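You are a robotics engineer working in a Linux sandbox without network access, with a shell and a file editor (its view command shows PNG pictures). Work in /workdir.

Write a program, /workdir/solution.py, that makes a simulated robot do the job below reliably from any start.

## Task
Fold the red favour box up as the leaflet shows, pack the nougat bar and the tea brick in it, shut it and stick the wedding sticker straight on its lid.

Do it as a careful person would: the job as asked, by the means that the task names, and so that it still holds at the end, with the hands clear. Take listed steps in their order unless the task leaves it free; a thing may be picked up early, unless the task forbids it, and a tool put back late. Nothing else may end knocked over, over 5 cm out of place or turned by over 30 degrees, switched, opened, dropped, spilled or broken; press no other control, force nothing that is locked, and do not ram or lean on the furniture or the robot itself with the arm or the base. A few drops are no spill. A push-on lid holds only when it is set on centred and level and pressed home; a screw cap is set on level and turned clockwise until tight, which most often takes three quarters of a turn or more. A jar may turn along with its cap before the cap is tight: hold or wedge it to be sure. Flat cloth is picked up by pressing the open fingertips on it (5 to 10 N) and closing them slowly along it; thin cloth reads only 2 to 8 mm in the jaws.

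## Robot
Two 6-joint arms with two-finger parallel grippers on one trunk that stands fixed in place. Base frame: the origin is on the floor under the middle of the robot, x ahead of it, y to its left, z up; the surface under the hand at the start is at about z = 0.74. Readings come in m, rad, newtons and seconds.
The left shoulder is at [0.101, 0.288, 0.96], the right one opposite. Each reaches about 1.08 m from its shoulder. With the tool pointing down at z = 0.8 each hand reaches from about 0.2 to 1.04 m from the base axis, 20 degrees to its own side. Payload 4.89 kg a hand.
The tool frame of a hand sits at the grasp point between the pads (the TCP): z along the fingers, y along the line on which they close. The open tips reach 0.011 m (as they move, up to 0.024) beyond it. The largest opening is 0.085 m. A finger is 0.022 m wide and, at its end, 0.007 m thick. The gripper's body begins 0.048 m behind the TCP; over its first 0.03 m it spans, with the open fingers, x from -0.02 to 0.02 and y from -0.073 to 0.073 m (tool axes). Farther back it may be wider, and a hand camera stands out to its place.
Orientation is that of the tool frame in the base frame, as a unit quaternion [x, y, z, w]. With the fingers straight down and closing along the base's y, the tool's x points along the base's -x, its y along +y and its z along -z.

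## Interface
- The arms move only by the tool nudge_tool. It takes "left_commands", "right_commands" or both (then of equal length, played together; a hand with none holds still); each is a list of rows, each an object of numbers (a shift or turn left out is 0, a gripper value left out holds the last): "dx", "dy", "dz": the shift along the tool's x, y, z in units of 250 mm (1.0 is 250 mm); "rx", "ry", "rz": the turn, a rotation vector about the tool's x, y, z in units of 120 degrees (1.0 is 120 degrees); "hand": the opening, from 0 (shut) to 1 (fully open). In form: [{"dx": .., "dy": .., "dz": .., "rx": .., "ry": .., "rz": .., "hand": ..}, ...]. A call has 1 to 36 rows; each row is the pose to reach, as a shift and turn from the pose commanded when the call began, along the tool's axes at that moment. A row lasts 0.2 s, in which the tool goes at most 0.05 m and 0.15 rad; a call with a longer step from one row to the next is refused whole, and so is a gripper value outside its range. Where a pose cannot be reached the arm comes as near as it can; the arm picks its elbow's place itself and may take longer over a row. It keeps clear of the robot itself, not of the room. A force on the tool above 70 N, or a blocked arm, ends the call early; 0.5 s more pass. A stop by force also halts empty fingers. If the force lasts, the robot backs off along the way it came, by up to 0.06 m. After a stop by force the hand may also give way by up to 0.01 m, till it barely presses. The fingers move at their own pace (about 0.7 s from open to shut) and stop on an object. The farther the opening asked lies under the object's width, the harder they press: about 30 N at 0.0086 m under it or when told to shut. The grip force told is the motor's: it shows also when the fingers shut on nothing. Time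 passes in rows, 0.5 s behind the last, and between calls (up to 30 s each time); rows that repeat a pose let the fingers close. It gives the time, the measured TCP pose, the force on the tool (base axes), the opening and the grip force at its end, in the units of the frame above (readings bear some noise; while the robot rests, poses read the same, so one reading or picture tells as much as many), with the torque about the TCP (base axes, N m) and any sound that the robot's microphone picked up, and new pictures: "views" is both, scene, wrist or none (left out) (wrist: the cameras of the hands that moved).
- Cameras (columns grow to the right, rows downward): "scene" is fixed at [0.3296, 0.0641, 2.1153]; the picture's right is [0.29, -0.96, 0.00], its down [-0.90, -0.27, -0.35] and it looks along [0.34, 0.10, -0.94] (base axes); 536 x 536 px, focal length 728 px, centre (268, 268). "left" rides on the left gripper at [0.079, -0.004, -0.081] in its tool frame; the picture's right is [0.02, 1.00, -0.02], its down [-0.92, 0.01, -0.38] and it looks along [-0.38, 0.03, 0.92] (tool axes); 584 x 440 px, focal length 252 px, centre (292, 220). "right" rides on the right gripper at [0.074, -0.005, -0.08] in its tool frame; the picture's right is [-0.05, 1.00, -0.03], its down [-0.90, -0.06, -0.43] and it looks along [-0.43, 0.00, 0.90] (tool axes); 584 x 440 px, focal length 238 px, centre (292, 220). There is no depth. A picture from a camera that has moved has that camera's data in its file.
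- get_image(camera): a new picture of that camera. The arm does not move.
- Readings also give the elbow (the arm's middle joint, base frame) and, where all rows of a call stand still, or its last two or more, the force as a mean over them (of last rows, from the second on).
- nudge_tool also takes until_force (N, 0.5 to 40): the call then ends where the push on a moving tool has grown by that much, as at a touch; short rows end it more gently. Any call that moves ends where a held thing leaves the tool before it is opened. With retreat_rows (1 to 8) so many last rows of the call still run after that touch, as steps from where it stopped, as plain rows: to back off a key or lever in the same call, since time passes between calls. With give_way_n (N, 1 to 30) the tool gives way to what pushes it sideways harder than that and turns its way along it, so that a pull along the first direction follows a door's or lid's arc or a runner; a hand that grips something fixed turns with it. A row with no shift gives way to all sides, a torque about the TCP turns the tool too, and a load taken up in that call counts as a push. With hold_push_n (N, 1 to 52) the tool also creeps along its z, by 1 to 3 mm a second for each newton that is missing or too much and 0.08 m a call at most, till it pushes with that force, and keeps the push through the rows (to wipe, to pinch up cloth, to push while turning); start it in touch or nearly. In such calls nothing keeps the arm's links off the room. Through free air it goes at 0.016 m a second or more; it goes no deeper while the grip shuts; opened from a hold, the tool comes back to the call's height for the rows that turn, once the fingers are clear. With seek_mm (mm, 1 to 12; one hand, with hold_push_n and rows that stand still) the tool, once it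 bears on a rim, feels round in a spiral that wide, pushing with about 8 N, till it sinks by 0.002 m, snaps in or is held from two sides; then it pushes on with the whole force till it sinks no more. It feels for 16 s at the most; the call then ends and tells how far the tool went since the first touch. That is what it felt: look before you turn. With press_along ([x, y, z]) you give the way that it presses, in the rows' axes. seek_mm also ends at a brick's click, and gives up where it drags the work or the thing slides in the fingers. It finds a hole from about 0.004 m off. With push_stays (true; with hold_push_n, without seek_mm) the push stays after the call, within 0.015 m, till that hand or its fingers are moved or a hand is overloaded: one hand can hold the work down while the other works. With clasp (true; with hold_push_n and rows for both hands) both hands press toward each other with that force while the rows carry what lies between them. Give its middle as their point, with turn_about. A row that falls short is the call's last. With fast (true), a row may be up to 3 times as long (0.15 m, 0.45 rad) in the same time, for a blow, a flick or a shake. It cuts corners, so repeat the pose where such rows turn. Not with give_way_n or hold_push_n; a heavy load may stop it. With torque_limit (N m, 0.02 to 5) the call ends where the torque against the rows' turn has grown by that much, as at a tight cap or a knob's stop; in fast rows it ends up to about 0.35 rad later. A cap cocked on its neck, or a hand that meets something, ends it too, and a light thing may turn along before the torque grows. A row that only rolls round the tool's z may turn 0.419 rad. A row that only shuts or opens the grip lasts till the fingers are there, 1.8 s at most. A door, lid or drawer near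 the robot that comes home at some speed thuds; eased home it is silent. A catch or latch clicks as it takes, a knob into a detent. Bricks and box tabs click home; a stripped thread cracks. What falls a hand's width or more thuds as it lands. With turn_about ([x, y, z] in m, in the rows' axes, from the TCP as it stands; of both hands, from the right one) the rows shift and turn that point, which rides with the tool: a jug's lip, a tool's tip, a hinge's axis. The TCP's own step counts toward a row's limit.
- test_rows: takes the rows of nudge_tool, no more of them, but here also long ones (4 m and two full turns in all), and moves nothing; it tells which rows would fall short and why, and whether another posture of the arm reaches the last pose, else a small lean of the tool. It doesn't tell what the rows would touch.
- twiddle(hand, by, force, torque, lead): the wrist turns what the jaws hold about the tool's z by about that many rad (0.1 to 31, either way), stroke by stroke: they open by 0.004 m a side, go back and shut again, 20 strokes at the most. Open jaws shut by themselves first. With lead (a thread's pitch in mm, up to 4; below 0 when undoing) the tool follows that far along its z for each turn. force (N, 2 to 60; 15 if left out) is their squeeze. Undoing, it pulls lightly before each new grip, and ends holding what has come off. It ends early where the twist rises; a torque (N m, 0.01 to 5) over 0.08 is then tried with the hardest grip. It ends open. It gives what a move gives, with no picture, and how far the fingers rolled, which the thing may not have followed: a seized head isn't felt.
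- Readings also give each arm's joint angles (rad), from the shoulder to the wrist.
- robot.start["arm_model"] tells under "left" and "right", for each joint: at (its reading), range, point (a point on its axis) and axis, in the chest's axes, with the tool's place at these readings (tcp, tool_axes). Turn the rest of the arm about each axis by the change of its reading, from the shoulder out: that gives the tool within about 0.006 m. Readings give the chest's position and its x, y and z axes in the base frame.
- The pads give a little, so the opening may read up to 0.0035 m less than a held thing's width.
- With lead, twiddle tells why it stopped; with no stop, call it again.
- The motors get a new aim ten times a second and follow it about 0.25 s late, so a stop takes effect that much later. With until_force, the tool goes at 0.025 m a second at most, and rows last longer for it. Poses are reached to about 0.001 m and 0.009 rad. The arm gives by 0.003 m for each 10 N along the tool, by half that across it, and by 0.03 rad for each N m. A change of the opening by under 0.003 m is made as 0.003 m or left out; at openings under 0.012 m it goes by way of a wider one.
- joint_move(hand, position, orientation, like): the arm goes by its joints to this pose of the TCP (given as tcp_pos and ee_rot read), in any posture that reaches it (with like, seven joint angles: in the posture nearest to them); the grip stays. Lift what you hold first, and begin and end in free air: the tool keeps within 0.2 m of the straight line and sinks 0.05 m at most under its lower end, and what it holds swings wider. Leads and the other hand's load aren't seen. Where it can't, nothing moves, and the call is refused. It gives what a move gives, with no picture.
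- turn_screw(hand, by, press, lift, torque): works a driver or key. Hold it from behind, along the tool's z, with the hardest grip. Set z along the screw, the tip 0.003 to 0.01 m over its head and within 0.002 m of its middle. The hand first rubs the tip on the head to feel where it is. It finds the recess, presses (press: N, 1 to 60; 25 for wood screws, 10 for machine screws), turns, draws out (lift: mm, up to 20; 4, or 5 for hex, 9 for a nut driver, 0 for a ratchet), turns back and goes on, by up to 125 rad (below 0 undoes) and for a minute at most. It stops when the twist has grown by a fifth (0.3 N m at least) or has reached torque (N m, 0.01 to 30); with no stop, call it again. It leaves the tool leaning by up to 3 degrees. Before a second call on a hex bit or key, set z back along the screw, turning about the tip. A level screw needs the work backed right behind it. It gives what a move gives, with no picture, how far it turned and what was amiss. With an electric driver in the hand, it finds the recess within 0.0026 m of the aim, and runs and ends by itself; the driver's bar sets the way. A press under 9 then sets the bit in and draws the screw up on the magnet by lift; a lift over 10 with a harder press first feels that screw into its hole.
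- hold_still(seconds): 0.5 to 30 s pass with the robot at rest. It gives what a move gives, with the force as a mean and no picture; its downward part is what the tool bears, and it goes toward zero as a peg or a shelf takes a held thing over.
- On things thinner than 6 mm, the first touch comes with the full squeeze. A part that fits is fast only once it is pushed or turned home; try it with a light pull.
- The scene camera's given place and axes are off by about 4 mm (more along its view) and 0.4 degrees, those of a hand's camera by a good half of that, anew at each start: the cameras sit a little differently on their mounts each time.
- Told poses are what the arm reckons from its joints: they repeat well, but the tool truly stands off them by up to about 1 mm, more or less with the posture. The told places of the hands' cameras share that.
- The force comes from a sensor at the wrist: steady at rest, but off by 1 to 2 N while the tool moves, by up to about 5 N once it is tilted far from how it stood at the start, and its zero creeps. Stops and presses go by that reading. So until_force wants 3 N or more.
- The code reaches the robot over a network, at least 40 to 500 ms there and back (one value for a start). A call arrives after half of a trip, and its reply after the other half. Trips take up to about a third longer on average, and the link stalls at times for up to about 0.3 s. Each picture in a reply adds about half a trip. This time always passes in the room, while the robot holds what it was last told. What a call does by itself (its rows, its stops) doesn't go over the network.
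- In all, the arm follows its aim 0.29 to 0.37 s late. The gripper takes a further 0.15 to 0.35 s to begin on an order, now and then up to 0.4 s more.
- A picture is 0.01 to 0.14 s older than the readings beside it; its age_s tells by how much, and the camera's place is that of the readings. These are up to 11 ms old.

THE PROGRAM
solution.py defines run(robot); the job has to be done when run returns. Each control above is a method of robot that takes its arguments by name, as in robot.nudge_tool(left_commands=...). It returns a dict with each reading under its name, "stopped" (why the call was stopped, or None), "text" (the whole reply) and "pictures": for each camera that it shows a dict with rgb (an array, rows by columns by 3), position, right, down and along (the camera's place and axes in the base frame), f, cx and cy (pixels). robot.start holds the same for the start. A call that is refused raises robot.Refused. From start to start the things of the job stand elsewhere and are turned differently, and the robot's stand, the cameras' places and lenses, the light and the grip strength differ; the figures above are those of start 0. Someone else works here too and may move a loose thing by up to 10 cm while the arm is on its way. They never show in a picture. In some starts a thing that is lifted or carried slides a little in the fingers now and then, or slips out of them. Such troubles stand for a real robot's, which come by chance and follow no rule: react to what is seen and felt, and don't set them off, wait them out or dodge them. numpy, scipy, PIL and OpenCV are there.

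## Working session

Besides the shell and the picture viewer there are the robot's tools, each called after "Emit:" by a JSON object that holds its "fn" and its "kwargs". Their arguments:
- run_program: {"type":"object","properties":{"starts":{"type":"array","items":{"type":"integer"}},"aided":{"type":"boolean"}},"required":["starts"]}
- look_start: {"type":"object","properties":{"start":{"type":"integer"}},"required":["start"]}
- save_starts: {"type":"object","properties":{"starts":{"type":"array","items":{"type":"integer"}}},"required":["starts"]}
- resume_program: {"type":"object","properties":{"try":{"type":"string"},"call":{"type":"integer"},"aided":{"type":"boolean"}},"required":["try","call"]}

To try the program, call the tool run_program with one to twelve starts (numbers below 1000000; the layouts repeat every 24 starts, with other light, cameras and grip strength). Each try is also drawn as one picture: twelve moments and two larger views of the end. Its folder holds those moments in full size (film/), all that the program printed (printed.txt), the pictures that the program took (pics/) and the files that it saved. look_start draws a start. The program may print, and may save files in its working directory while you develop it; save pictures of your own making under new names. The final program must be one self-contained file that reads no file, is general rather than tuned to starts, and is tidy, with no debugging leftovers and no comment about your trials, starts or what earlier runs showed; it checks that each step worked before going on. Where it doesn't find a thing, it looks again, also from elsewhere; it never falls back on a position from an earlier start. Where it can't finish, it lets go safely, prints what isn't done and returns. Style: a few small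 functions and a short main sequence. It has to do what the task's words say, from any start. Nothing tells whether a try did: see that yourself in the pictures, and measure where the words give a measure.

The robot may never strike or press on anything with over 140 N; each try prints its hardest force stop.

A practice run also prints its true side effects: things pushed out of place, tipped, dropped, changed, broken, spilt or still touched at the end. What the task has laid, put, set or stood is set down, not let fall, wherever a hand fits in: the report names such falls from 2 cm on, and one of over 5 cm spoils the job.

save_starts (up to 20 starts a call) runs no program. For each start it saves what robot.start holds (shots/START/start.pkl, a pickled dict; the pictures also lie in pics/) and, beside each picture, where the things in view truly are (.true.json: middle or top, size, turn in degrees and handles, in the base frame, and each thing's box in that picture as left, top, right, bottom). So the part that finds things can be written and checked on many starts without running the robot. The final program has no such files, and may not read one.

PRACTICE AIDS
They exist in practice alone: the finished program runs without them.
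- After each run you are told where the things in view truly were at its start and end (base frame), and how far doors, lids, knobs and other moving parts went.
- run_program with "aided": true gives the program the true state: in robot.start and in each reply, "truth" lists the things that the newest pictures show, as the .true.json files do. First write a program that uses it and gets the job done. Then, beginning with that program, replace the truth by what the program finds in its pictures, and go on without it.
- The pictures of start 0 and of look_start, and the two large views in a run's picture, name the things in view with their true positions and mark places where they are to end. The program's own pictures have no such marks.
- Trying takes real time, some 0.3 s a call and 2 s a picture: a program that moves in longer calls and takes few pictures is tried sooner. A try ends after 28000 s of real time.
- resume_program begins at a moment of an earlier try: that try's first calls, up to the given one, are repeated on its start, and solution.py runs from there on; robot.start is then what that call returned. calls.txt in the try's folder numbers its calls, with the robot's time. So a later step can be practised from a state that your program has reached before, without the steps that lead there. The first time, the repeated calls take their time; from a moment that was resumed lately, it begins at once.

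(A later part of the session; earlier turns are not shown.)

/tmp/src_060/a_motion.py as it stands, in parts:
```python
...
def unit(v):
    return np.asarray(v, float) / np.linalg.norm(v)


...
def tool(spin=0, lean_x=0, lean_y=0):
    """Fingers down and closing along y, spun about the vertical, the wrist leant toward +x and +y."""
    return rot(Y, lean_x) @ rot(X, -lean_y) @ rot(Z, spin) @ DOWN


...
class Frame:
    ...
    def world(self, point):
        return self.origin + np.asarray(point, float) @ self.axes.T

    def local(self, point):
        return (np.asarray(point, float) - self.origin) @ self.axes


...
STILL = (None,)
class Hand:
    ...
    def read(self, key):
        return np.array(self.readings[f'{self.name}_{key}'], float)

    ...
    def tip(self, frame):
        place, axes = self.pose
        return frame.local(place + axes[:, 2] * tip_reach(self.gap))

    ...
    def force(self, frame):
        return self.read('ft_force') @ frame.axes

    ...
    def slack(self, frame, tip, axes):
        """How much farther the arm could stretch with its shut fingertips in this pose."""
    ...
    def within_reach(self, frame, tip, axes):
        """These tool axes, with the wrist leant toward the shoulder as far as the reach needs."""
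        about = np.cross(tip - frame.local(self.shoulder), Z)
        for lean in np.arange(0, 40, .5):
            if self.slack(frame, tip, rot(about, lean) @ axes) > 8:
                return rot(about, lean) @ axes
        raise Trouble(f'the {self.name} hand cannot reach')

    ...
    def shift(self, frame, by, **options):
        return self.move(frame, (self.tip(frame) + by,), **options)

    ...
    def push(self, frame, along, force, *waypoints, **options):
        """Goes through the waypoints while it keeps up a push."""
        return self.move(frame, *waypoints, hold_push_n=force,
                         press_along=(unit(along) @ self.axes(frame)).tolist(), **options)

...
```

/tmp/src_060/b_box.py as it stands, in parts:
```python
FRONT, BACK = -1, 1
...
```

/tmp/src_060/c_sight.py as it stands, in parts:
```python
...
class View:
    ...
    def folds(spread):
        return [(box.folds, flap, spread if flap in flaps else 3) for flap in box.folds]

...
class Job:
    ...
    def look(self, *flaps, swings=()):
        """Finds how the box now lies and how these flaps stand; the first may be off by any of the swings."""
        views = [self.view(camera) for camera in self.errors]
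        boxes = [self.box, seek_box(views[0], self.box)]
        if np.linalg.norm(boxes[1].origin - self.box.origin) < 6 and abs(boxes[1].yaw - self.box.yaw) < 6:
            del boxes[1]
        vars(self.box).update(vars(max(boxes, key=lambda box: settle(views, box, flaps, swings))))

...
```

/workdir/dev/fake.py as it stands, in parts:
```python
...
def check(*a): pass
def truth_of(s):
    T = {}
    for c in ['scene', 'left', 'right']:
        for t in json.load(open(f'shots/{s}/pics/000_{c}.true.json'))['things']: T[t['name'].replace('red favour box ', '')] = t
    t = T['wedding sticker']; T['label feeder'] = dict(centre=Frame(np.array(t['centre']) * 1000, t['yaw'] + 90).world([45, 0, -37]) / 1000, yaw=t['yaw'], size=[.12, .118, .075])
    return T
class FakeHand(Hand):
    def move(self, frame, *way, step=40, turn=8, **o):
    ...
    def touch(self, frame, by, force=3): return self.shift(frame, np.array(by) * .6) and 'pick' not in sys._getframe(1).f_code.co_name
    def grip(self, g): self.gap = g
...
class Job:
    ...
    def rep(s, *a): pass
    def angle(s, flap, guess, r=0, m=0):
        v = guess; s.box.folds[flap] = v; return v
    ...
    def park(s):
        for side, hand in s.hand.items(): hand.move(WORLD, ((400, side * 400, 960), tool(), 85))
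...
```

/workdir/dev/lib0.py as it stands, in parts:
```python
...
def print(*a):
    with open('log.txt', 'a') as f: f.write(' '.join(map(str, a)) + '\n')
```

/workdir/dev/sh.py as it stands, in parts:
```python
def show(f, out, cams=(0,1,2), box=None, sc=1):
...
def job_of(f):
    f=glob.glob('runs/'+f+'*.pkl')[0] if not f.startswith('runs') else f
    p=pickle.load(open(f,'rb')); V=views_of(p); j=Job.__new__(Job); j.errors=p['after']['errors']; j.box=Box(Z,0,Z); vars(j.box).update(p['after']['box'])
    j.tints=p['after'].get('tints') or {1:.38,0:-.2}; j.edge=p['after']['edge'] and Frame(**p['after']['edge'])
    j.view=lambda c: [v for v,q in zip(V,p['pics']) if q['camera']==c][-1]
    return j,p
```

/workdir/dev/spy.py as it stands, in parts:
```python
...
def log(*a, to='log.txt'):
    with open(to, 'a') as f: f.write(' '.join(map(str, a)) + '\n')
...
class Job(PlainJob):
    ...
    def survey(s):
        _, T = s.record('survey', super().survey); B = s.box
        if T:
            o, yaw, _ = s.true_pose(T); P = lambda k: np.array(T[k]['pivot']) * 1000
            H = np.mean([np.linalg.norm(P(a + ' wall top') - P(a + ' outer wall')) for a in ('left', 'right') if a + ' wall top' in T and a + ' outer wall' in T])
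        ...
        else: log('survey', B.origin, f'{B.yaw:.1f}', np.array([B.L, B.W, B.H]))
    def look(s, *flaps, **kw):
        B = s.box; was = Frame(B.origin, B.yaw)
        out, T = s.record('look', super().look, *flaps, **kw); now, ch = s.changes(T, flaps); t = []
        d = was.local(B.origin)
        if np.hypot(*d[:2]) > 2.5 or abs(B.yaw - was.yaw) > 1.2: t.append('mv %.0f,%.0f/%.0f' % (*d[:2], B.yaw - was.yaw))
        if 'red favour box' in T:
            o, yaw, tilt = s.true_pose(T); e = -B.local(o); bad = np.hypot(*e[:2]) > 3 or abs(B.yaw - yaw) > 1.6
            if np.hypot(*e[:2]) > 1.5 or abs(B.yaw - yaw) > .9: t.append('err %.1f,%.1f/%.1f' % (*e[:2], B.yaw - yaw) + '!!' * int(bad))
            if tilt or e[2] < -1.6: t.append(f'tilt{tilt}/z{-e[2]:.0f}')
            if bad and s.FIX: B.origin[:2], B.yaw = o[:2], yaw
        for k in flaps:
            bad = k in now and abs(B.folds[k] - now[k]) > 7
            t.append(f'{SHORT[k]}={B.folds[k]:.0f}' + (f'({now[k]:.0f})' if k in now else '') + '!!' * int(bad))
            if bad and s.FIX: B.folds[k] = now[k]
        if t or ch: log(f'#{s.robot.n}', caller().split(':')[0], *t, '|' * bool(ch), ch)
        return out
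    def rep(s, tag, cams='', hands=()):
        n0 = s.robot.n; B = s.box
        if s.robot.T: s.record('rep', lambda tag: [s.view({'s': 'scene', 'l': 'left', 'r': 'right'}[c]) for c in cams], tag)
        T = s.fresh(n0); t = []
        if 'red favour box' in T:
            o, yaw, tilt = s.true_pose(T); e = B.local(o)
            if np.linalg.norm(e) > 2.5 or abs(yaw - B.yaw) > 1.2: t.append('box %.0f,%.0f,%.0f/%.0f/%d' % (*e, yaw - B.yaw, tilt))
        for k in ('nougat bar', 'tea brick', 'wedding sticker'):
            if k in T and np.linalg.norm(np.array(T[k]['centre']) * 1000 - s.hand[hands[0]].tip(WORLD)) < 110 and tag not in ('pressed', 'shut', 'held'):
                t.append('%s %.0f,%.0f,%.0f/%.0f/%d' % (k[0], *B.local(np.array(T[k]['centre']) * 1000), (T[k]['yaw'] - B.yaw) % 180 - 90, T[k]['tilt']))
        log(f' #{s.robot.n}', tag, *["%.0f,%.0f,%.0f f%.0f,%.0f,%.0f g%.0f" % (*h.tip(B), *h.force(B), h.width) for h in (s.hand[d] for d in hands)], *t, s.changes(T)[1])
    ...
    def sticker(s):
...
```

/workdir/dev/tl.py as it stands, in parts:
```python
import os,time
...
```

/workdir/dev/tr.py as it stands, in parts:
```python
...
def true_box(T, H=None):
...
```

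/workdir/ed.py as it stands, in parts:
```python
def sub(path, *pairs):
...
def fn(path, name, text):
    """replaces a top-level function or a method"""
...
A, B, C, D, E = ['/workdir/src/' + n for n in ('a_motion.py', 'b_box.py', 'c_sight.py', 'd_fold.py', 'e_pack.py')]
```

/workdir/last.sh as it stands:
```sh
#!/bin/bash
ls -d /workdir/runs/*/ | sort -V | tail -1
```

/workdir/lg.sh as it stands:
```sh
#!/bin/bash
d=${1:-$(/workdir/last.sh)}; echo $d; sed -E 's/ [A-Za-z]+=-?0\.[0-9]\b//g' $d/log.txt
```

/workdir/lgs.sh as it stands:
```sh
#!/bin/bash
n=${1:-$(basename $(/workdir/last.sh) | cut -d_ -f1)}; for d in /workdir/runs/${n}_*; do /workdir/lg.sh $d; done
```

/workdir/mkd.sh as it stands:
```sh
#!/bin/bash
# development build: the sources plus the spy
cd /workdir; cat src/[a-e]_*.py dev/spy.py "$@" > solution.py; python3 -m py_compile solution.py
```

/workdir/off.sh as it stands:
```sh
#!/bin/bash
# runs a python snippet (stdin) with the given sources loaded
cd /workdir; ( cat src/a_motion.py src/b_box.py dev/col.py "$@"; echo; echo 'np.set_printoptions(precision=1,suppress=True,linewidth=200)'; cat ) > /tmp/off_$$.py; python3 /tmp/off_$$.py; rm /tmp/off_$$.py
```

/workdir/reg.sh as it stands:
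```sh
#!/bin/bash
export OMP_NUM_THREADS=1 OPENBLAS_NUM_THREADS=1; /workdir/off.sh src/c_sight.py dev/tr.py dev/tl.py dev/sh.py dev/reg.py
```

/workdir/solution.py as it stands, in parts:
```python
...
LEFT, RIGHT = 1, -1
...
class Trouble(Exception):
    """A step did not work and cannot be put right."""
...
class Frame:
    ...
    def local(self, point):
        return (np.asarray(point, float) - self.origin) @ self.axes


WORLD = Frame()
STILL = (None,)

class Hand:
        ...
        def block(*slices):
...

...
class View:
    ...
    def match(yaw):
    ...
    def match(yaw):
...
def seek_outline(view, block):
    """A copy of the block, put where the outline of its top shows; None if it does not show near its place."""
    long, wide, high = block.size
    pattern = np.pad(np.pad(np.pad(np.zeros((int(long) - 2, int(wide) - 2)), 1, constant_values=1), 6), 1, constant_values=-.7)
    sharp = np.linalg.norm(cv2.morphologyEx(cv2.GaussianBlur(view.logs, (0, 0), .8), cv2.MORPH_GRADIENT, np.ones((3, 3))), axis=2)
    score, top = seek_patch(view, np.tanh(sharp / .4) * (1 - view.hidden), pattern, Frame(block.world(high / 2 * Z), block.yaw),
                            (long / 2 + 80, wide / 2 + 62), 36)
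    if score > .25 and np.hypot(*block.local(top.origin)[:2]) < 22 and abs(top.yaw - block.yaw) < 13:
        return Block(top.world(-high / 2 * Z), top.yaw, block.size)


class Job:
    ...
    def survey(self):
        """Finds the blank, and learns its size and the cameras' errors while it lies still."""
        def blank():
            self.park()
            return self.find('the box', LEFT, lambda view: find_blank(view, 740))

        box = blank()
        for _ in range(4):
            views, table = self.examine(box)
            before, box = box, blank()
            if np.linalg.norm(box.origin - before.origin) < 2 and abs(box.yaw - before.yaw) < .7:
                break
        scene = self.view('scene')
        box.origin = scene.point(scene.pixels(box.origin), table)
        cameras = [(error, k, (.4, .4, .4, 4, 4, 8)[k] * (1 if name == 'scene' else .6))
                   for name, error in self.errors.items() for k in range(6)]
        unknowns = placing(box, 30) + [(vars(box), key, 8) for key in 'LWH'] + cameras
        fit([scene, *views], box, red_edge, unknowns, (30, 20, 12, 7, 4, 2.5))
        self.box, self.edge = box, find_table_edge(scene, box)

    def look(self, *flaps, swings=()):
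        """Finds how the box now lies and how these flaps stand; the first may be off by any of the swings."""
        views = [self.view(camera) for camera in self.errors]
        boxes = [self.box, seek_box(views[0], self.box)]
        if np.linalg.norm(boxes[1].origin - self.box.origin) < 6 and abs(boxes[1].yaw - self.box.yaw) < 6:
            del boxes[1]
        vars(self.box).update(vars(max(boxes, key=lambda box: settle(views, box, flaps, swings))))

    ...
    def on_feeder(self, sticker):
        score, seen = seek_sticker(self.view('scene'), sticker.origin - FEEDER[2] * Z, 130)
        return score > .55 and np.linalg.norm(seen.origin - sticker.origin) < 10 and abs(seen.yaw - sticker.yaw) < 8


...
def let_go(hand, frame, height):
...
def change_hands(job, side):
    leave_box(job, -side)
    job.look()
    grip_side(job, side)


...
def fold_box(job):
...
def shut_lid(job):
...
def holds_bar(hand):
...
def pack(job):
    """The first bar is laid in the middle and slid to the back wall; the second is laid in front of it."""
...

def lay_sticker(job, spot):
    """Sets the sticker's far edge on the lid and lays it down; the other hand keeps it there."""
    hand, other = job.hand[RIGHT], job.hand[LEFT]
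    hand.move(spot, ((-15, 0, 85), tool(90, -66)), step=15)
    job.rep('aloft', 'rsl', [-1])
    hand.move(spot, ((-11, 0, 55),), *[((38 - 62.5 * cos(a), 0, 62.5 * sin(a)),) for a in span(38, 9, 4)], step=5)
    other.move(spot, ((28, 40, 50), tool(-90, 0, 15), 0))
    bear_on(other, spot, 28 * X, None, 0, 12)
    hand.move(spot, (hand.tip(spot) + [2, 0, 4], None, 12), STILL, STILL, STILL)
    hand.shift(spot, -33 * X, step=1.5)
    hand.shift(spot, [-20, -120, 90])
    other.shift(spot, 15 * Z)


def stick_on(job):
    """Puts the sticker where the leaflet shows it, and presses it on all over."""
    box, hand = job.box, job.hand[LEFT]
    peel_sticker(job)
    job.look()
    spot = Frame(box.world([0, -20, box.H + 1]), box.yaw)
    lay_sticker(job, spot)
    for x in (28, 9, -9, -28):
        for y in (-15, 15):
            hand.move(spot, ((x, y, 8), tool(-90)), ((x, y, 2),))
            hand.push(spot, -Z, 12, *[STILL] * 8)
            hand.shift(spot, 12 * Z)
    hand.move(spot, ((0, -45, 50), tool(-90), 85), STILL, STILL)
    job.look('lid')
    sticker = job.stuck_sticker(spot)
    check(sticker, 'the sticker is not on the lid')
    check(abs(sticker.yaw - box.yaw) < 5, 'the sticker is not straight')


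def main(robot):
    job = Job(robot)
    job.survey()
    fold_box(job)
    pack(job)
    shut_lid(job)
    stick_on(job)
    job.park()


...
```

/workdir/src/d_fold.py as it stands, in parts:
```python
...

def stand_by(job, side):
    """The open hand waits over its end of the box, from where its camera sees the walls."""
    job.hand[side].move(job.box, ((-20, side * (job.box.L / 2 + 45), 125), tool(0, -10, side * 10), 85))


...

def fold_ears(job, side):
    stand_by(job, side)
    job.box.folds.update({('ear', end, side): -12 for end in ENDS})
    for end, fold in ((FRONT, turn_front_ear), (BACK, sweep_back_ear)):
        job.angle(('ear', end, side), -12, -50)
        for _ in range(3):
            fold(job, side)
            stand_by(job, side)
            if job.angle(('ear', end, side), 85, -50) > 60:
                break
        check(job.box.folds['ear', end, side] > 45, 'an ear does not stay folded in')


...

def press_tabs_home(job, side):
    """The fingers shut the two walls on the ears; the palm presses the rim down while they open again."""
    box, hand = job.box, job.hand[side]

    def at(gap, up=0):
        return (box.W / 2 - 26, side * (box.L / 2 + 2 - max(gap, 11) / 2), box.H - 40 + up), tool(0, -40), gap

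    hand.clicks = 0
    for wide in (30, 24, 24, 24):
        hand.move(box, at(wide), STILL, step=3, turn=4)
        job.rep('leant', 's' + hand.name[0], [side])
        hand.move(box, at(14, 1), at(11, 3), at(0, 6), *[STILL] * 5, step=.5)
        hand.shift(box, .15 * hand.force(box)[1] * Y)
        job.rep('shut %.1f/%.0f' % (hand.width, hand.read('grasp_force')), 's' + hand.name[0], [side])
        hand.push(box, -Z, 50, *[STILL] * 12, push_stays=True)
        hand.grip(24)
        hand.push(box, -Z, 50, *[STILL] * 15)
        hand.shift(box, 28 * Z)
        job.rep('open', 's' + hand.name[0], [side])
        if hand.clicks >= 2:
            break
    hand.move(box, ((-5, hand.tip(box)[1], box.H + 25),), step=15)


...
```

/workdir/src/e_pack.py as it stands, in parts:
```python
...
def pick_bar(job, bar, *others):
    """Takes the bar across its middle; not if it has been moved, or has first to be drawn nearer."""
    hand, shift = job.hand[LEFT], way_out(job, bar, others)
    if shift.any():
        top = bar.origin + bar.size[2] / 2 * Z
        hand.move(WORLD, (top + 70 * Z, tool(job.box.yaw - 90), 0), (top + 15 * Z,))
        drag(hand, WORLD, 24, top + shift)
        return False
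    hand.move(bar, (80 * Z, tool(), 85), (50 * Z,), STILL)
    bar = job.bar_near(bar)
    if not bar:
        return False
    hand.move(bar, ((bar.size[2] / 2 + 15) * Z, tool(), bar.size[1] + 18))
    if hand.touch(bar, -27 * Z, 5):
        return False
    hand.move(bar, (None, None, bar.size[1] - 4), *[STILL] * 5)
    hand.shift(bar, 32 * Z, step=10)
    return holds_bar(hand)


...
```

Emit:
{"fn": "resume_program", "kwargs": {"try": "060_start42", "call": 210, "aided": true}}

```text
start 42: the program ran to its end; ended at 631 s after 89 calls; force stops 0; side effects: fav box right inner is still touched; picture: runs/064_start42/film.png
truly, at the start (base frame, m): red favour box middle [0.739, 0.118, 0.742], turned -98.0 degrees; nougat bar middle [0.9, 0.279, 0.75], turned -34.0 degrees; red favour box inside top [0.744, 0.118, 0.743], turned -98.0 degrees; tea brick middle [1.047, 0.233, 0.75], turned 124.0 degrees; wedding sticker middle [0.794, -0.247, 0.815], turned -132.0 degrees; red favour box left inner wall middle [0.763, 0.302, 0.742], turned to 0.0 degrees (shut 90.0, open 0.0); red favour box left front ear middle [0.67, 0.243, 0.742], turned to -0.0 degrees (shut 90.0, open 0.0); red favour box left wall top middle [0.759, 0.271, 0.742], turned to 0.0 degrees (shut 90.0, open 0.0); red favour box right front ear middle [0.64, 0.016, 0.742], turned to -0.0 degrees (shut 90.0, open 0.0); red favour box right inner wall middle [0.715, -0.065, 0.742], turned to 0.0 degrees (shut 90.0, open 0.0); red favour box left outer wall middle [0.755, 0.239, 0.742], turned to -0.0 degrees (shut 90.0, open 0.0); red favour box right wall top middle [0.719, -0.034, 0.742], turned to 0.0 degrees (shut 90.0, open 0.0); red favour box right outer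 wall middle [0.723, -0.002, 0.742], turned to -0.0 degrees (shut 90.0, open 0.0); red favour box left back ear middle [0.838, 0.221, 0.742], turned to 0.0 degrees (shut 90.0, open 0.0); red favour box front wall middle [0.654, 0.13, 0.742], turned to -0.0 degrees (shut 90.0, open 0.0); label feeder middle [0.827, -0.277, 0.778], turned -132.0 degrees
truly, at the end (base frame, m): red favour box middle [0.749, 0.102, 0.742], turned -101.0 degrees; nougat bar middle [0.9, 0.279, 0.75], turned -33.0 degrees; red favour box inside top [0.753, 0.101, 0.744], turned -101.0 degrees; tea brick middle [1.047, 0.233, 0.75], turned 124.0 degrees; wedding sticker middle [0.794, -0.247, 0.815], turned -132.0 degrees; red favour box right inner wall middle [0.713, -0.079, 0.742], turned to 0.3 degrees (shut 90.0, open 0.0); red favour box right wall top middle [0.719, -0.048, 0.742], turned to 0.2 degrees (shut 90.0, open 0.0); red favour box left front ear middle [0.733, 0.197, 0.77], turned to 89.5 degrees (shut 90.0, open 0.0); red favour box left wall top middle [0.766, 0.19, 0.799], turned to 93.1 degrees (shut 90.0, open 0.0); red favour box left outer wall middle [0.767, 0.194, 0.771], turned to 89.5 degrees (shut 90.0, open 0.0); red favour box right outer wall middle [0.725, -0.017, 0.742], turned to -0.7 degrees (shut 90.0, open 0.0); red favour box front wall middle [0.691, 0.113, 0.771], turned to 88.0 degrees (shut 90.0, open 0.0); red favour box right back ear middle [0.764, 0.007, 0.771], turned to 86.7 degrees (shut 90.0, open 0.0); red favour box right front ear middle [0.699, 0.023, 0.771], turned to 93.6 degrees (shut 90.0, open 0.0); red favour box left lid wing middle [0.828, 0.191, 0.855], turned to 1.3 degrees (shut 90.0, open 0.0); red favour box back wall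 middle [0.806, 0.091, 0.771], turned to 88.0 degrees (shut 90.0, open 0.0)
truly, parts that move: red favour box left inner wall turns from 90 (shut) to 0 (open) degrees: 0 at the start, 0 to 121.6 on the way, 86.2 at the end; red favour box left front ear turns from 90 (shut) to 0 (open) degrees: -0 at the start, -0 to 116.1 on the way, 89.5 at the end; red favour box left wall top turns from 90 (shut) to 0 (open) degrees: 0 at the start, 0 to 94.9 on the way, 93.1 at the end; red favour box right front ear turns from 90 (shut) to 0 (open) degrees: -0 at the start, -0 to 93.7 on the way, 93.6 at the end; red favour box right inner wall turns from 90 (shut) to 0 (open) degrees: 0 at the start, 0 to 1.5 on the way, 0.3 at the end; red favour box left outer wall turns from 90 (shut) to 0 (open) degrees: -0 at the start, -0 to 96.7 on the way, 89.5 at the end; red favour box right wall top turns from 90 (shut) to 0 (open) degrees: 0 at the start, -0.3 to 1.2 on the way, 0.2 at the end; red favour box right outer wall turns from 90 (shut) to 0 (open) degrees: -0 at the start, -3.6 to 1.3 on the way, -0.7 at the end
```

```bash
cd /workdir; ./lgs.sh
```

```text
/workdir/runs/064_start42
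 #217 leant 37.6/17 27,76,26 f-14,-6,19 g38 box 11,0,-0/-3/0 B=74 F=72 Lbe=90 Lfe=89 Li=111 Lo=89 Lt=35 Rbe=87 Rfe=94
 #222 shut 37.0/20 32,81,23 f-11,-16,13 g37 box 14,3,-0/-4/0 B=76 F=75 Lt=39
 #227 open 33.3/14 32,86,19 f-9,-10,49 g33 box 15,3,-0/-4/0 B=78 F=78 Li=114 Lt=47
 #230 eased 27.7/9 33,85,23 f-4,-8,-4 g28 box 15,2,1/-4/1 
 #234 test1 17.2/10 34,91,19 f-5,0,50 g17 box 15,2,-0/-4/0 B=80 F=80 Li=122 Lt=53
 #239 top 24.8/1 0,86,45 f-1,2,-4 g25 box 12,3,2/-3/1 Li=105 Lt=46
 #242 test2 True 24.8/1 -0,97,45 f-2,-2,-5 g25 box 12,3,1/-3/1 Li=119 Ro=-3
 #246 leant 26.4/5 31,84,23 f-5,8,4 g26 box 15,1,-0/-4/0 Lfe=92 Li=112 Lt=49 Ro=0
 #250 shut 10.9/17 31,89,22 f-2,7,-2 g11 box 14,1,-0/-4/0 Lfe=90 Li=120 Lt=59
 #255 open 24.1/0 30,88,12 f-6,7,48 g24 box 14,-0,-0/-4/0 B=83 F=83 Li=99 Lt=72
 #258 eased 24.1/0 31,88,16 f-1,-0,-4 g24 box 14,-0,-0/-4/0 Li=106 Lt=63
 #262 test1 26.4/16 30,87,11 f-5,2,47 g26 box 14,-0,-0/-4/0 Li=94 Lt=76
 #267 top 24.1/0 0,88,46 f-1,-0,-2 g24 box 14,1,-0/-4/0 Li=98 Lo=88 Lt=53
 #270 test2 True 24.8/2 0,99,44 f-2,-3,-4 g25 box 14,1,2/-4/1 Li=118 Lo=90 Lt=57 Ro=-3
 #274 leant 25.1/2 30,84,21 f-4,7,2 g25 box 15,-0,-0/-4/0 Lfe=93 Li=104 Lt=60 Ro=0
 #278 shut 10.9/21 31,88,23 f-4,5,-3 g11 box 15,-0,1/-4/1 Lfe=90 Li=118 Lt=61
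  #280 main:1647 heard: click, click
 #283 open 23.8/0 31,90,10 f-7,7,50 g24 box 15,-0,-0/-4/0 B=85 F=85 Li=89 Lt=92
 #286 eased 23.8/0 31,88,14 f-1,1,-4 g24 box 15,-0,-0/-4/0 B=88 F=88
 #290 test1 20.1/16 31,89,10 f-3,5,49 g20 box 15,-0,-0/-4/0 Lt=95
 #295 top 24.4/0 0,88,45 f-0,1,-5 g24 box 15,-0,-0/-4/0 Li=86 Lt=93
 #298 test2 True 24.8/1 0,99,46 f1,-3,-4 g25 box 15,-0,1/-4/1 Ro=-4
DONE 292
```

```bash
cd /workdir; sed -n '/fold_tuck/,$p' runs/060_start30/log.txt; ./reg.sh <<'E'
last=None
for f in sorted(glob.glob('runs/060_start30/*.pkl')):
    p=pickle.load(open(f,'rb')); T=p['allT']
    s=[(np.round(np.array(T[k]['centre'][:2])*100)).tolist()+[T[k]['yaw']] for k in ('tea brick',) if k in T]
    if s!=last: print(f,s, p['after']['box']['origin'].round(), round(p['after']['box']['yaw']))
    last=s
for s in range(24):
    try: T=truth_of(s)
    except Exception as e: continue
    print(s,*['%s %4.0f,%4.0f/%4.0f'%(k[:3],*np.array(T[k]['centre'][:2])*1000,T[k]['yaw']) for k in ('red favour box','nougat bar','tea brick','wedding sticker') if k in T])
E
grep -l "near None" runs/*/log.txt
```

```text
#363 fold_tuck_flap lid=-34 tuck=60  
#371 pack | lid=-34
 #396 carried -36,224,41 f0,1,-1 g41 n -36,224,44/0/1 
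 #398 over -30,-0,95 f-1,1,-2 g41 n -30,-0,98/0/0 
 #401 down -0,0,10 f0,1,0 g41 n -1,1,14/0/0 
#405 in box -1,0 | n -1,1,13
#414 in box 33,-0 | n 32,-1,13
EXC Trouble('the left hand cannot reach') ['pack:1419', 'pick_bar:1353', 'move:172', 'plan:152', 'within_reach:133']
runs/060_start30/0021_survey.pkl [[100.0, 1.0, -23.0]] [763. -91. 747.] -27
runs/060_start30/0425_bars.pkl [[104.0, -8.0, -23.0]] [ 733. -132.  747.] -4
0 red  713, 193/ -91 nou  851, 540/ -97 tea  608, 490/ 173 wed  866,-118/-109
1 red  739,-200/ -84 nou 1026,  49/-157 tea  793, 138/-158 wed  715,-544/-118
2 red  723,-143/ -99 nou  924, 125/-104 tea 1065, 115/ -87 wed  832,-452/-100
3 red  701, 154/ -92 nou  678, 488/  11 tea  832, 472/ 110 wed  881, -61/ -77
4 red  708,-110/ -98 nou  883, 161/-127 tea  821, 261/  17 wed  964,-321/ -86
5 red  770, 246/ -72 nou  792, 589/  21 tea  565, 597/  66 wed  913, -65/ -89
6 red  763, -91/-117 nou 1002, 126/ -27 tea  995,  10/ -23 wed  943,-456/-104
7 red  735, -68/ -97 nou  741, 250/  -3 tea  901, 233/  99 wed  998,-313/ -71
8 red  718, 135/ -86 nou  739, 453/  14 tea  821, 351/ -33 wed  871,-253/ -87
9 red  740,-143/ -97 nou 1004,  70/ -83 tea  753, 251/ -93 wed  769,-461/ -94
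10 red  727,  -5/-108 nou  960, 246/ 121 tea  797, 332/  31 wed 1014,-328/ -50
11 red  747, -36/ -71 nou  863, 383/  95 tea  978, 182/-162 wed  754,-330/ -86
12 red  751,  62/ -63 nou  936, 443/ -94 tea  710, 421/  32 wed  942,-150/ -97
13 red  739, 126/ -67 nou  833, 411/  89 tea  762, 571/  61 wed  975,-108/ -62
14 red  761, -74/ -77 nou  958, 214/-152 tea  800, 322/ -13 wed  886,-313/ -90
15 red  763, 123/ -84 nou  833, 360/  98 tea  702, 414/-162 wed  985,-273/ -71
16 red  708, 178/ -89 nou  696, 559/-104 tea  838, 501/ 172 wed  844,-121/ -81
17 red  728,-194/-129 nou  772, 152/  23 tea  963,  83/ -24 wed  859,-497/-101
18 red  739, 118/ -98 nou  900, 279/ -34 tea 1047, 233/ 124 wed  794,-247/-132
19 red  718,  87/ -74 nou  732, 422/  15 tea  908, 407/-100 wed  952, -75/ -76
20 red  735, 100/-102 nou  812, 403/-177 tea  976, 354/ -82 wed  904,-286/ -91
21 red  763,  -1/-121 nou 1057, 206/  94 tea  823, 322/  50 wed  866,-284/-128
22 red  730, -22/-101 nou  962, 176/ -95 tea 1040, 282/  95 wed  884,-390/-129
23 red  755,  -2/-110 nou 1031, 159/  15 tea  883, 317/ -93 wed  785,-311/ -96
runs/057_start1/log.txt
runs/057_start5/log.txt
runs/059_start18/log.txt
runs/059_start22/log.txt
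runs/059_start6/log.txt
runs/059_start9/log.txt
runs/060_start35/log.txt
```

```bash
cd /workdir; python3 - <<'E'
from ed import *
fn(D, 'press_tabs_home', '''
def press_tabs_home(job, side):
    """The fingers shut the two walls on the ears; the palm presses the rim down while they open again."""
    box, hand = job.box, job.hand[side]

    def at(gap, up=0):
        return (box.W / 2 - 26, side * (box.L / 2 + 2 - max(gap, 11) / 2), box.H - 38 + up), tool(0, -40), gap

    hand.clicks = 0
    for wide in (30, 24, 24, 24, 24):
        hand.move(box, at(wide), STILL, step=3, turn=4)
        hand.move(box, at(14, 1), at(11, 2), at(0, 5), *[STILL] * 5, step=.5)
        hand.shift(box, .15 * hand.force(box)[1] * Y)
        job.rep('shut %.1f/%.0f' % (hand.width, hand.read('grasp_force')), 's' + hand.name[0], [side])
        hand.push(box, -Z, 50, *[STILL] * 15, (None, None, 24), *[STILL] * 20, push_stays=True)
        hand.shift(box, 30 * Z)
        if hand.clicks >= 2:
            break
    hand.move(box, ((-5, hand.tip(box)[1], box.H + 25),), step=15)
    check(hand.clicks, 'the tabs of a side wall do not click home')
''')
fn(D, 'stand_by', '''
def stand_by(job, side, x=-20):
    """The open hand waits over its end of the box, from where its camera sees the walls."""
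    job.hand[side].move(job.box, ((x, side * (job.box.L / 2 + 45), 125), tool(0, -10, side * 10), 85))
''')
fn(D, 'fold_ears', '''
def ear_is_in(job, end, side):
    for x in (-20, -70):
        stand_by(job, side, x)
        if job.angle(('ear', end, side), 85, -50) > 60:
            return True
    return False


def fold_ears(job, side):
    stand_by(job, side)
    job.box.folds.update({('ear', end, side): -12 for end in ENDS})
    for end, fold in ((FRONT, turn_front_ear), (BACK, sweep_back_ear)):
        job.angle(('ear', end, side), -12, -50)
        for _ in range(3):
            fold(job, side)
            if ear_is_in(job, end, side):
                break
        check(job.box.folds['ear', end, side] > 45, 'an ear does not stay folded in')
''')
sub(A, 'np.arange(0, 40, .5)', 'np.arange(0, 58, .5)')
sub(E, '''        top = bar.origin + bar.size[2] / 2 * Z
''', '''        nearer = np.clip(-140 - hand.slack(bar, Z, tool()), 0, 55) * unit(bar.local(hand.shoulder))[0]
        top = bar.world([nearer, 0, bar.size[2] / 2])
''')
E
cat aud.sh dev/fake.py
```

```text
#!/bin/bash
cd /workdir; export OMP_NUM_THREADS=1 OPENBLAS_NUM_THREADS=1
./off.sh src/c_sight.py src/d_fold.py src/e_pack.py dev/fake.py <<< 'audit(range(12))' > /tmp/a1 2>&1 & ./off.sh src/c_sight.py src/d_fold.py src/e_pack.py dev/fake.py <<< 'audit(range(12,24))' > /tmp/a2 2>&1; wait; cat /tmp/a1 /tmp/a2
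import pickle, sys, collections
from scipy.spatial import cKDTree
BARS = ('nougat bar', 'tea brick')
def check(*a): pass
def truth_of(s):
    T = {}
    for c in ['scene', 'left', 'right']:
        for t in json.load(open(f'shots/{s}/pics/000_{c}.true.json'))['things']: T[t['name'].replace('red favour box ', '')] = t
    t = T['wedding sticker']; T['label feeder'] = dict(centre=Frame(np.array(t['centre']) * 1000, t['yaw'] + 90).world([45, 0, -37]) / 1000, yaw=t['yaw'], size=[.12, .118, .075])
    return T
class FakeHand(Hand):
    def move(self, frame, *way, step=40, turn=8, **o):
        poses = self.plan(frame, [w for w in way if w is not STILL] or [STILL], 25, 15)
        f = sys._getframe(1)
        while f.f_code.co_name in ('shift', 'touch', 'push', 'press', 'bear_on', 'pinch', 'let_go', 'lift_flap'): f = f.f_back
        tag = f'{f.f_code.co_name}/{self.name[0]}'
        for p, R, g in poses:
            self.readings[self.name + '_tcp_pos'] = p / 1000; self.readings[self.name + '_ee_rot'] = Rotation.from_matrix(R).as_quat(); self.gap = g
            self.job.audit(self, tag)
        return 'until_force' not in o
    def within_reach(self, frame, tip, axes):
        out = super().within_reach(frame, tip, axes); f = sys._getframe(1)
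        while f.f_code.co_name in ('plan', 'move', 'shift', 'touch', 'push', 'press', 'bear_on', 'pinch', 'let_go', 'lift_flap'): f = f.f_back
        if f.f_code.co_name not in ('pick_bar', 'pack', 'drag'): self.job.note(f'{f.f_code.co_name}/{self.name[0]} lean', -np.degrees(Rotation.from_matrix(out @ axes.T).magnitude()), -.9)
        return out
    def touch(self, frame, by, force=3): return self.shift(frame, np.array(by) * .6) and 'pick' not in sys._getframe(1).f_code.co_name
    def grip(self, g): self.gap = g
    def wait(self, s): pass
    width = property(lambda s: 41 if 37 < s.gap < 39 and 'bar' in sys._getframe(1).f_code.co_name else 10)
    gap = 85
class Job:
    def __init__(s, n):
        class R: start = pickle.load(open(f'shots/{n}/start.pkl', 'rb'))
        s.readings = dict(R.start); s.hand = {d: FakeHand(R, d, s.readings) for d in SIDES}
        for h in s.hand.values(): h.job = s
        s.T = T = truth_of(n); b = T['red favour box']; P = lambda k: np.array(T[k]['pivot']) * 1000
        H = np.mean([np.linalg.norm(P(a + ' wall top') - P(a + ' outer wall')) for a in ('left', 'right') if a + ' wall top' in T and a + ' outer wall' in T])
        s.box = Box(np.array(b['centre']) * 1000 - 1.5 * Z, b['yaw'] + 90, (*np.array(b['size'][:2]) * 1000, H))
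        s.edge = find_table_edge(View(load_pic(f'shots/{n}/pics/000_scene.png'), np.zeros(6)), s.box); s.o = f'({s.box.origin[0]:.0f},{s.box.origin[1]:.0f},{s.box.yaw:.0f})'; s.bad = {}; Job.last = s
    def survey(s): pass
    def look(s, *a):
        b = s.box; L, W, H = b.L, b.W, b.H
        if sys._getframe(1).f_code.co_name == 'draw_to_edge':
            d = max(front_wall_inset(s) + 20, 0); s.o += f'd{d:.0f}'; st = s.sticker()
            for k in range(5):
                b.origin = b.origin - s.edge.axes @ X * d / 5
                s.note('drag', -crowding(b, [*s.loose_bars(2), Block(st.world(45 * X), st.yaw, FEEDER)], [(-W / 2, W / 2, L / 2 + 2 * H + 18), (-W / 2 - H, 1.5 * W + H - 20, L / 2 + 57)]), 0)
        if sys._getframe(1).f_code.co_name == 'slide_blank':
            s.note('bars', -crowding(b, s.loose_bars(2), [(-W / 2, W / 2, L / 2 + 2 * H + 8), (-W / 2 - 20, 1.5 * W + H - 20, L / 2 + 47), (0, 1.5 * W + 2 * H - 9, L / 2 - 16)]), 0)
            s.note('edge', s.edge.local(b.world([(-W / 2 + k, d * y, 0) for d in SIDES for k, y in ((0, L / 2), (30, L / 2 + 2 * H))]))[:, 0].min(), 28)
    def rep(s, *a): pass
    def angle(s, flap, guess, r=0, m=0):
        v = guess; s.box.folds[flap] = v; return v
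    def loose_bars(s, count): return [Block(np.array(t['centre']) * 1000, (t['yaw'] + 150) % 180 - 150, BAR) for t in map(s.T.get, BARS)][-count:]
    def bar_near(s, b): return b
    def on_feeder(s, b): return False
    def stuck_sticker(s, b): return b
    def park(s):
        for side, hand in s.hand.items(): hand.move(WORLD, ((400, side * 400, 960), tool(), 85))
    def packed_bars(s):
        s.k = getattr(s, 'k', -1) + 1
        return [np.array([x, 0, 23.]) for x in ([0], [s.box.W / 2 - 23], [s.box.W / 2 - 23, -15])[s.k]]
    def sticker_near(s, b): return b
    def sticker(s): t = s.T['wedding sticker']; return Frame(np.array(t['centre']) * 1000, t['yaw'] + 90)
    def note(s, k, v, lim):
        if v < lim: s.bad[k] = min(s.bad.get(k, 1e9), v)
    def audit(s, h, tag):
        tip, R = h.tip(WORLD), h.axes(WORLD)
        s.note(tag + ' reach', h.slack(WORLD, tip + R[:, 2] * (tip_reach(0) - tip_reach(h.gap)), R), 2)
        C = lambda h: cloud(round(h.gap / 5) * 5)[0][::5] @ h.axes(WORLD).T + h.tip(WORLD)
        P = C(h)
        for n in ('label feeder', *BARS):
            if n in BARS and any(w in tag for w in ('bar', 'pack', 'shut', 'stick', 'drag')): continue
            t = s.T[n]; Q = abs(Frame(np.array(t['centre']) * 1000, t['yaw']).local(P)) - np.array(t['size']) * 500
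            s.note(tag + ' ' + n.split()[0], (np.linalg.norm(np.maximum(Q, 0), axis=1) + np.minimum(Q.max(1), 0)).min(), 5)
        if any(w in tag for w in ('pick_bar', 'pack', 'set_bar', 'drag')) and h.side == 1:
            b = s.box; F = Box(b.origin, b.yaw, (b.L, b.W, b.H), {('wall', 1): 90, 'lid': -36, 'tuck': 60, ('wing', 1): 90, ('wing', -1): 90}); Pn = F.panels()
            Q = np.concatenate([round_about(F.world(Pn[k][0] + Pn[k][2] @ Pn[k][1][:2])) for k in ('lid', 'tuck', ('wing', 1))])
            s.note(tag + ' lid', cKDTree(P).query(Q)[0].min(), 14)
        o = s.hand[-h.side]
        if np.linalg.norm(o.tip(WORLD) - tip) < 260: s.note(tag + ' hands', cKDTree(C(o)).query(P, distance_upper_bound=40)[0].min(), 8)
def audit(starts):
    for n in starts:
        main(n); b = Job.last.box
        print(n, Job.last.o, f'({b.origin[0]:.0f},{b.origin[1]:.0f},{b.yaw:.0f})', '; '.join(f'{k} {v:.0f}' for k, v in Job.last.bad.items()), flush=True)

_way_out = way_out
def way_out(job, bar, others):
    sh = _way_out(job, bar, others); t = job.T[BARS[1 - len(others)]]; t['centre'] = np.array(t['centre']) + sh / 1000
    if sh.any(): job.o += ' drag%.0f,%.0f' % tuple(sh[:2])
    return sh
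```

```bash
cd /workdir; ./reg.sh <<'E'
ims=[]
for f in sorted(glob.glob('runs/0[56]*/0[3-9]*_rep.pkl')):
    p=pickle.load(open(f,'rb'))
    if p['args']!=['aloft'] or len(p['pics'])!=3: continue
    j,p=job_of(f); B=j.box; T=p['allT']; tb=true_box(T,60)
    e=lambda:'%s %.1f'%(-B.local(tb.origin)[:2],B.yaw-tb.yaw)
    a=e(); j.look(); b=e(); B.origin+=[40,-50,0]; B.yaw+=15; j.look(); print(f,a,'|',b,'|',e()); ims.append(show(f,None,box=B))
cv2.imwrite('v/a.png',np.vstack(ims[-2:]))
E
```

```text
runs/060_start25/0493_rep.pkl [0. 0.] -0.1 | [0.2 0.6] -0.2 | [0.2 0.6] -0.2
runs/060_start35/0497_rep.pkl [ 0.1 -1.1] -0.0 | [-0.2 -1.2] -0.1 | [ 1.8 94.6] 2.3
```

View /workdir/v/a.png

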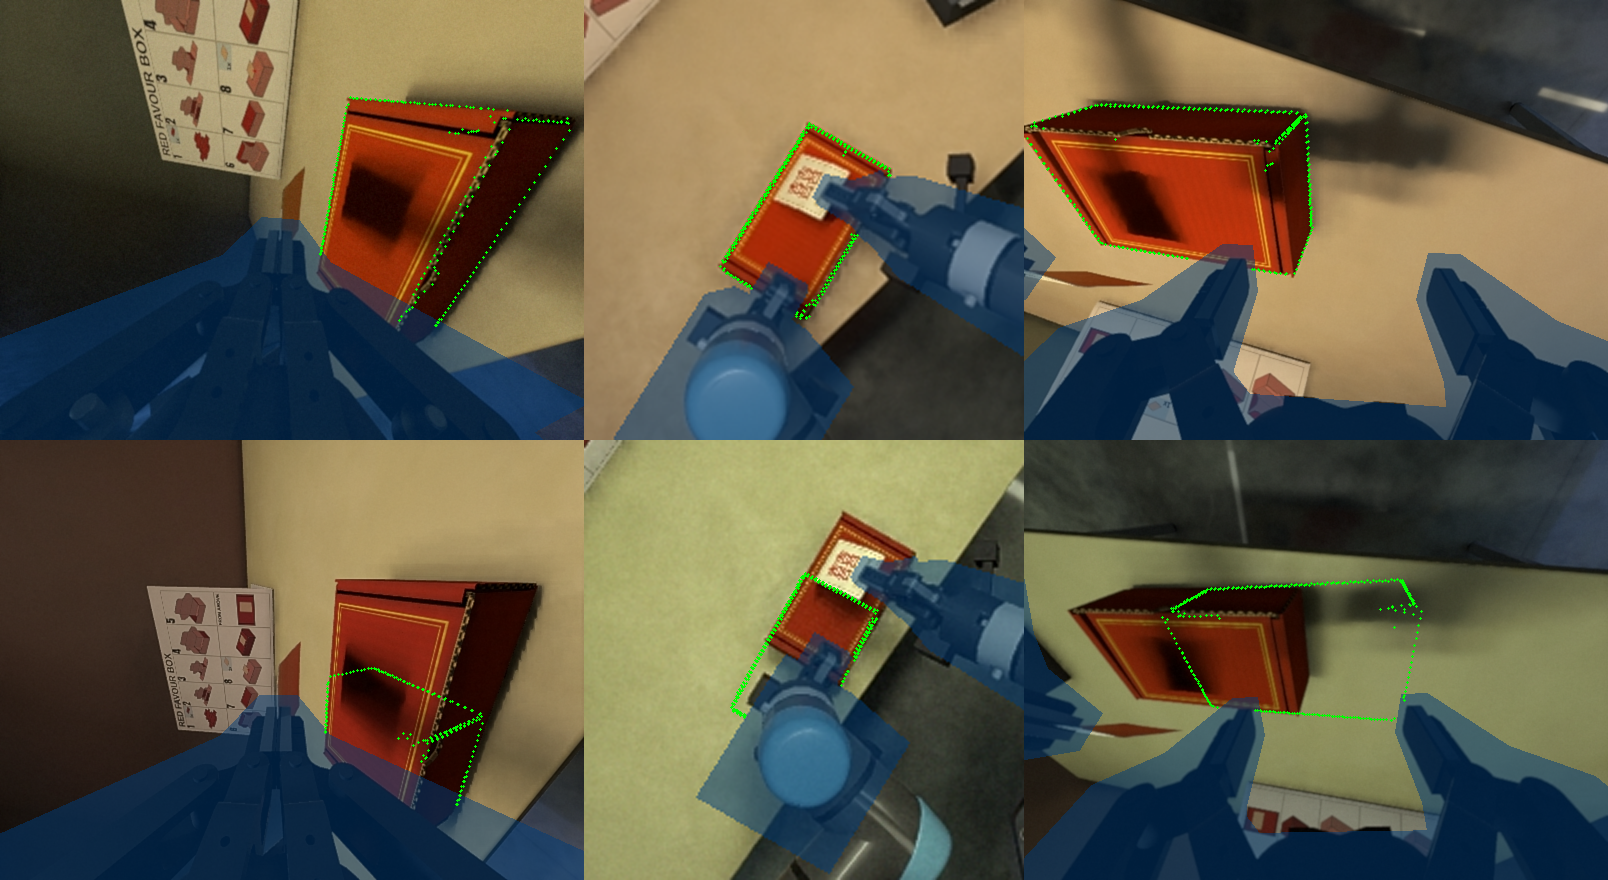

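```bash
cd /workdir; python3 - <<'E'
from ed import *
sub(A, '''        return (np.asarray(point, float) - self.origin) @ self.axes
''', '''        return (np.asarray(point, float) - self.origin) @ self.axes

    def near(self, other, distance, turn):
        return np.linalg.norm((other.origin - self.origin)[:2]) < distance and abs(other.yaw - self.yaw) < turn
''')
sub(C, 'if np.linalg.norm(box.origin - before.origin) < 2 and abs(box.yaw - before.yaw) < .7:', 'if box.near(before, 2, .7):',
 'if np.linalg.norm(boxes[1].origin - self.box.origin) < 6 and abs(boxes[1].yaw - self.box.yaw) < 6:', 'if boxes[1].near(self.box, 6, 6):',
 'if score > .25 and np.hypot(*block.local(top.origin)[:2]) < 22 and abs(top.yaw - block.yaw) < 13:', 'if score > .25 and top.near(block, 22, 13):',
 'return score > .55 and np.linalg.norm(seen.origin - sticker.origin) < 10 and abs(seen.yaw - sticker.yaw) < 8', 'return score > .55 and seen.near(sticker, 10, 8)')
sub(E, '''def lay_sticker(job, spot):''', '''def aim_sticker(job):
    """Brings the sticker over the spot of the lid that the leaflet shows, and gives that spot."""
    box, hand = job.box, job.hand[RIGHT]
    for _ in range(4):
        job.look()
        before, aside = Frame(box.origin, box.yaw), hand.tip(WORLD)
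        spot = Frame(box.world([0, -20, box.H + 1]), box.yaw)
        hand.move(spot, ((-15, 0, 85), tool(90, -66)), step=15)
        job.look()
        job.rep('aloft', 'rsl', [-1])
        if box.near(before, 5, 2):
            return spot
        hand.move(WORLD, (aside,), step=15)
    raise Trouble('the box does not lie still')


def lay_sticker(job, spot):''', '''    hand.move(spot, ((-15, 0, 85), tool(90, -66)), step=15)
    job.rep('aloft', 'rsl', [-1])
    hand.move(spot, ((-11''', '''    hand.move(spot, ((-11''', '''    job.look()
    spot = Frame(box.world([0, -20, box.H + 1]), box.yaw)
    lay_sticker''', '''    spot = aim_sticker(job)
    lay_sticker''', 'Puts the sticker where the leaflet shows it, and presses it on all over.', 'Puts the sticker on the lid and presses it on all over.')
s = open(E).read(); open(E, 'w').write(s[:s.index('def main(')].rstrip('\n') + '\n')
E
cat > src/f_run.py <<'E'


def withdraw(hand):
    """Sets down a bar that the hand carries, lets go and lifts the hand clear."""
    try:
        if hand.width > 15 and holds_bar(hand):
            hand.touch(WORLD, -120 * Z, 7)
        hand.grip(min(hand.width + 12, 85))
        let_go(hand, WORLD, 1000)
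    except (Trouble, hand.robot.Refused) as trouble:
        print(f'The {hand.name} hand is not clear: {trouble}.')


STEPS = [(Job.survey, 'finding the box'), (fold_box, 'folding the box'), (pack, 'packing the bars'),
         (shut_lid, 'shutting the lid'), (stick_on, 'putting the sticker on'), (Job.park, 'parking the hands')]


def run(robot):
    job = Job(robot)
    for done, (step, _) in enumerate(STEPS):
        try:
            step(job)
        except (Trouble, robot.Refused) as trouble:
            print(f"Stopped: {trouble}. Not done: {', '.join(name for _, name in STEPS[done:])}.")
            for hand in job.hand.values():
                withdraw(hand)
            return
    print('The box is folded, packed and shut, and the sticker is on its lid.')
E
cat >> dev/spy.py <<'E'
def main(robot):
    job = Job(robot); job.survey(); fold_box(job); pack(job); shut_lid(job); stick_on(job); job.park()
E
cat > mk.sh <<'E'
#!/bin/bash
# final build
cd /workdir; cat src/[a-f]_*.py | grep -v 'job\.rep(' > solution.py; python3 -m py_compile solution.py
E
cat >> dev/fake.py <<'E'
def main(robot):
    job = Job(robot); job.survey(); fold_box(job); pack(job); shut_lid(job); stick_on(job); job.park()
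E
python3 - <<'E'
from ed import *
sub('/workdir/dev/spy.py', "if tilt or e[2] < -1.6:", "if tilt or e[2] < -3:", "if np.hypot(*d[:2]) > 2.5 or abs(B.yaw - was.yaw) > 1.2:", "if np.hypot(*d[:2]) > 5 or abs(B.yaw - was.yaw) > 2:", "if np.hypot(*e[:2]) > 1.5 or abs(B.yaw - yaw) > .9:", "if np.hypot(*e[:2]) > 2.4 or abs(B.yaw - yaw) > 1.2:", "if np.linalg.norm(e) > 2.5 or abs(yaw - B.yaw) > 1.2:", "if np.linalg.norm(e) > 4 or abs(yaw - B.yaw) > 1.6:")
E
cat > brief.py <<'E'
"""short form of the logs of a run: drops what went as usual"""
import re,sys,glob
for d in sorted(glob.glob(f'/workdir/runs/{sys.argv[1]}*')):
    out=[]
    for l in open(d+'/log.txt'):
        l=l.strip()
        if l.startswith('survey'): out.append(re.sub(r'\.\d|survey| err.*LWH','',l.split('] [')[0] if 'LWH' in l else l)); continue
        m=re.match(r'#(\d+) (\S+) ?(.*)',l)
        if not m: out.append(l); continue
        n,w,r=m.groups()
        if 'heard: click' in r: out.append('k'*r.count('click')); continue
        if w in ('pressed','held','carried','over','peeled','borne','above') or (w=='in' and not r.startswith('box')):
            b=re.search(r'box \S+',r); out+= [f'#{n} {w} {b[0]}'] if b else []; continue
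        if w=='shut': out.append(f'#{n} shut '+' '.join([r.split()[0]]+re.findall(r'box \S+|[FB]=\d+',r))); continue
        if w=='down': out.append('down z'+r.split()[0].split(',')[2]); continue
        if w=='closed': out.append('closed '+' '.join(re.findall(r'box \S+|lid=\S+',r))); continue
        if w in ('pinched','aloft'): out.append(w+' '+' '.join(x.split('/',1)[1] if w=='pinched' else x[2:] for x in re.findall(r'w \S+',r))); continue
        if w=='in': out.append('in '+r[4:].split('|')[0].strip()); continue
        if re.match(r'(fold_|overfold|raise_|take_|slide_|shut_lid|stick_on|change|pack$|aim)',w) and ':' not in w:
            r=re.sub(r'\(-?\d+\)(?!!!)','',r); r=re.sub(r' ?[LR][bf]e=-\d+(?![\d(])','',r).replace('|','').strip()
            if r: out.append((f'#{n} ' if '!!' in r or 'mv' in r or 'err' in r or 'tilt' in r else '')+re.sub(' +',' ',r))
            continue
        out.append(l.replace('draw_to_edge','edge'))
    print(d.split('/')[-1],'; '.join(out))
E
python3 brief.py 060_start35; ./mk.sh; wc solution.py; ./mkd.sh
```

```text
060_start35  [193 108  62; #31 edge mv -26,10/-1 err -1.9,0.1/-0.1 tilt0/z2; #44 edge mv -2,2/-0 err -2.0,-0.3/-0.2 tilt0/z2; #51 mv 3,-1/-1 tilt0/z2 F=44; #62 tilt0/z2 F=89; #87 tilt0/z2 B=54; #98 tilt0/z2 B=89; #110 mv 4,-0/-1 tilt0/z2 F=88; #114 tilt0/z2; #121 tilt0/z2 Lfe=78; #124 tilt0/z2; #132 tilt0/z2 Lbe=90; #145 tilt0/z2; #152 tilt0/z2 Rfe=79; #155 tilt0/z2; #163 tilt0/z2 Rbe=87; #177 tilt0/z2 B=82; #195 tilt0/z2 Li=38; #210 err 1.9,-0.4/-0.9 tilt0/z2 Lo=40 Li=36; #216 pressed box -2,0,2/1/0; #224 shut 3,93,24 box -1,-1,2/0/0; kk; #228 palm 28,93,18 f-1,5,49 g10 box 2,-1,2/-0/0 Li=94 Lt=89; #233 open 27,91,16 f-1,1,49 g24 box 2,-1,2/-0/0 B=88; #238 mv -3,-1/1 tilt0/z2 Lo=90 Li=86; #252 tilt0/z2; #270 tilt0/z2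 Ri=47; #281 tilt0/z2 Ro=41 Ri=38; #287 pressed box -1,1,2/0/0; #294 shut 3,-93,23 box -0,-1,5/0/2; kk; #299 palm 27,-93,15 f-7,-3,50 g10 Ri=86 Rt=95; #304 open 28,-92,15 f-5,-3,50 g24; #309 tilt0/z2 Ro=89; #315 held box 0,1,3/1/1; #320 tilt0/z2 Rw=90; #328 tilt0/z2; #336 held box 1,-1,2/-0/0; #341 err 0.9,-2.2/-0.1 tilt0/z2 Lw=85(92)!!; #347 held box -0,1,2/-0/0; #352 err 1.1,-2.2/-0.2 tilt0/z2 Lw=91(98)!!; #361 err 0.8,-1.7/-0.0 tilt0/z2 lid=-33 tuck=62; #369 tilt0/z2; #377 bar near None; #391 carried box 1,1,2/0/0; #393 over box 1,2,2/0/0; down z11; in 1,-3; in 27,-2; #431 carried box 1,2,2/0/0; #433 over box 1,2,2/0/0; down z28; in 29,-1 -14,-2; #448 tilt0/z2 lid=-35 tuck=63; closed box 0,2,2/0/0 lid=91; lid=95; pinched -2/0; aloft 3,-21,133/0/39; #535 mv -0,3/-0 err -0.1,1.5/-0.6 tilt0/z2 lid=92; #536 stuck -1,-22/-0.3 (0,-23/-0/3); DONE 2284
 1522  9777 71494 solution.py
```

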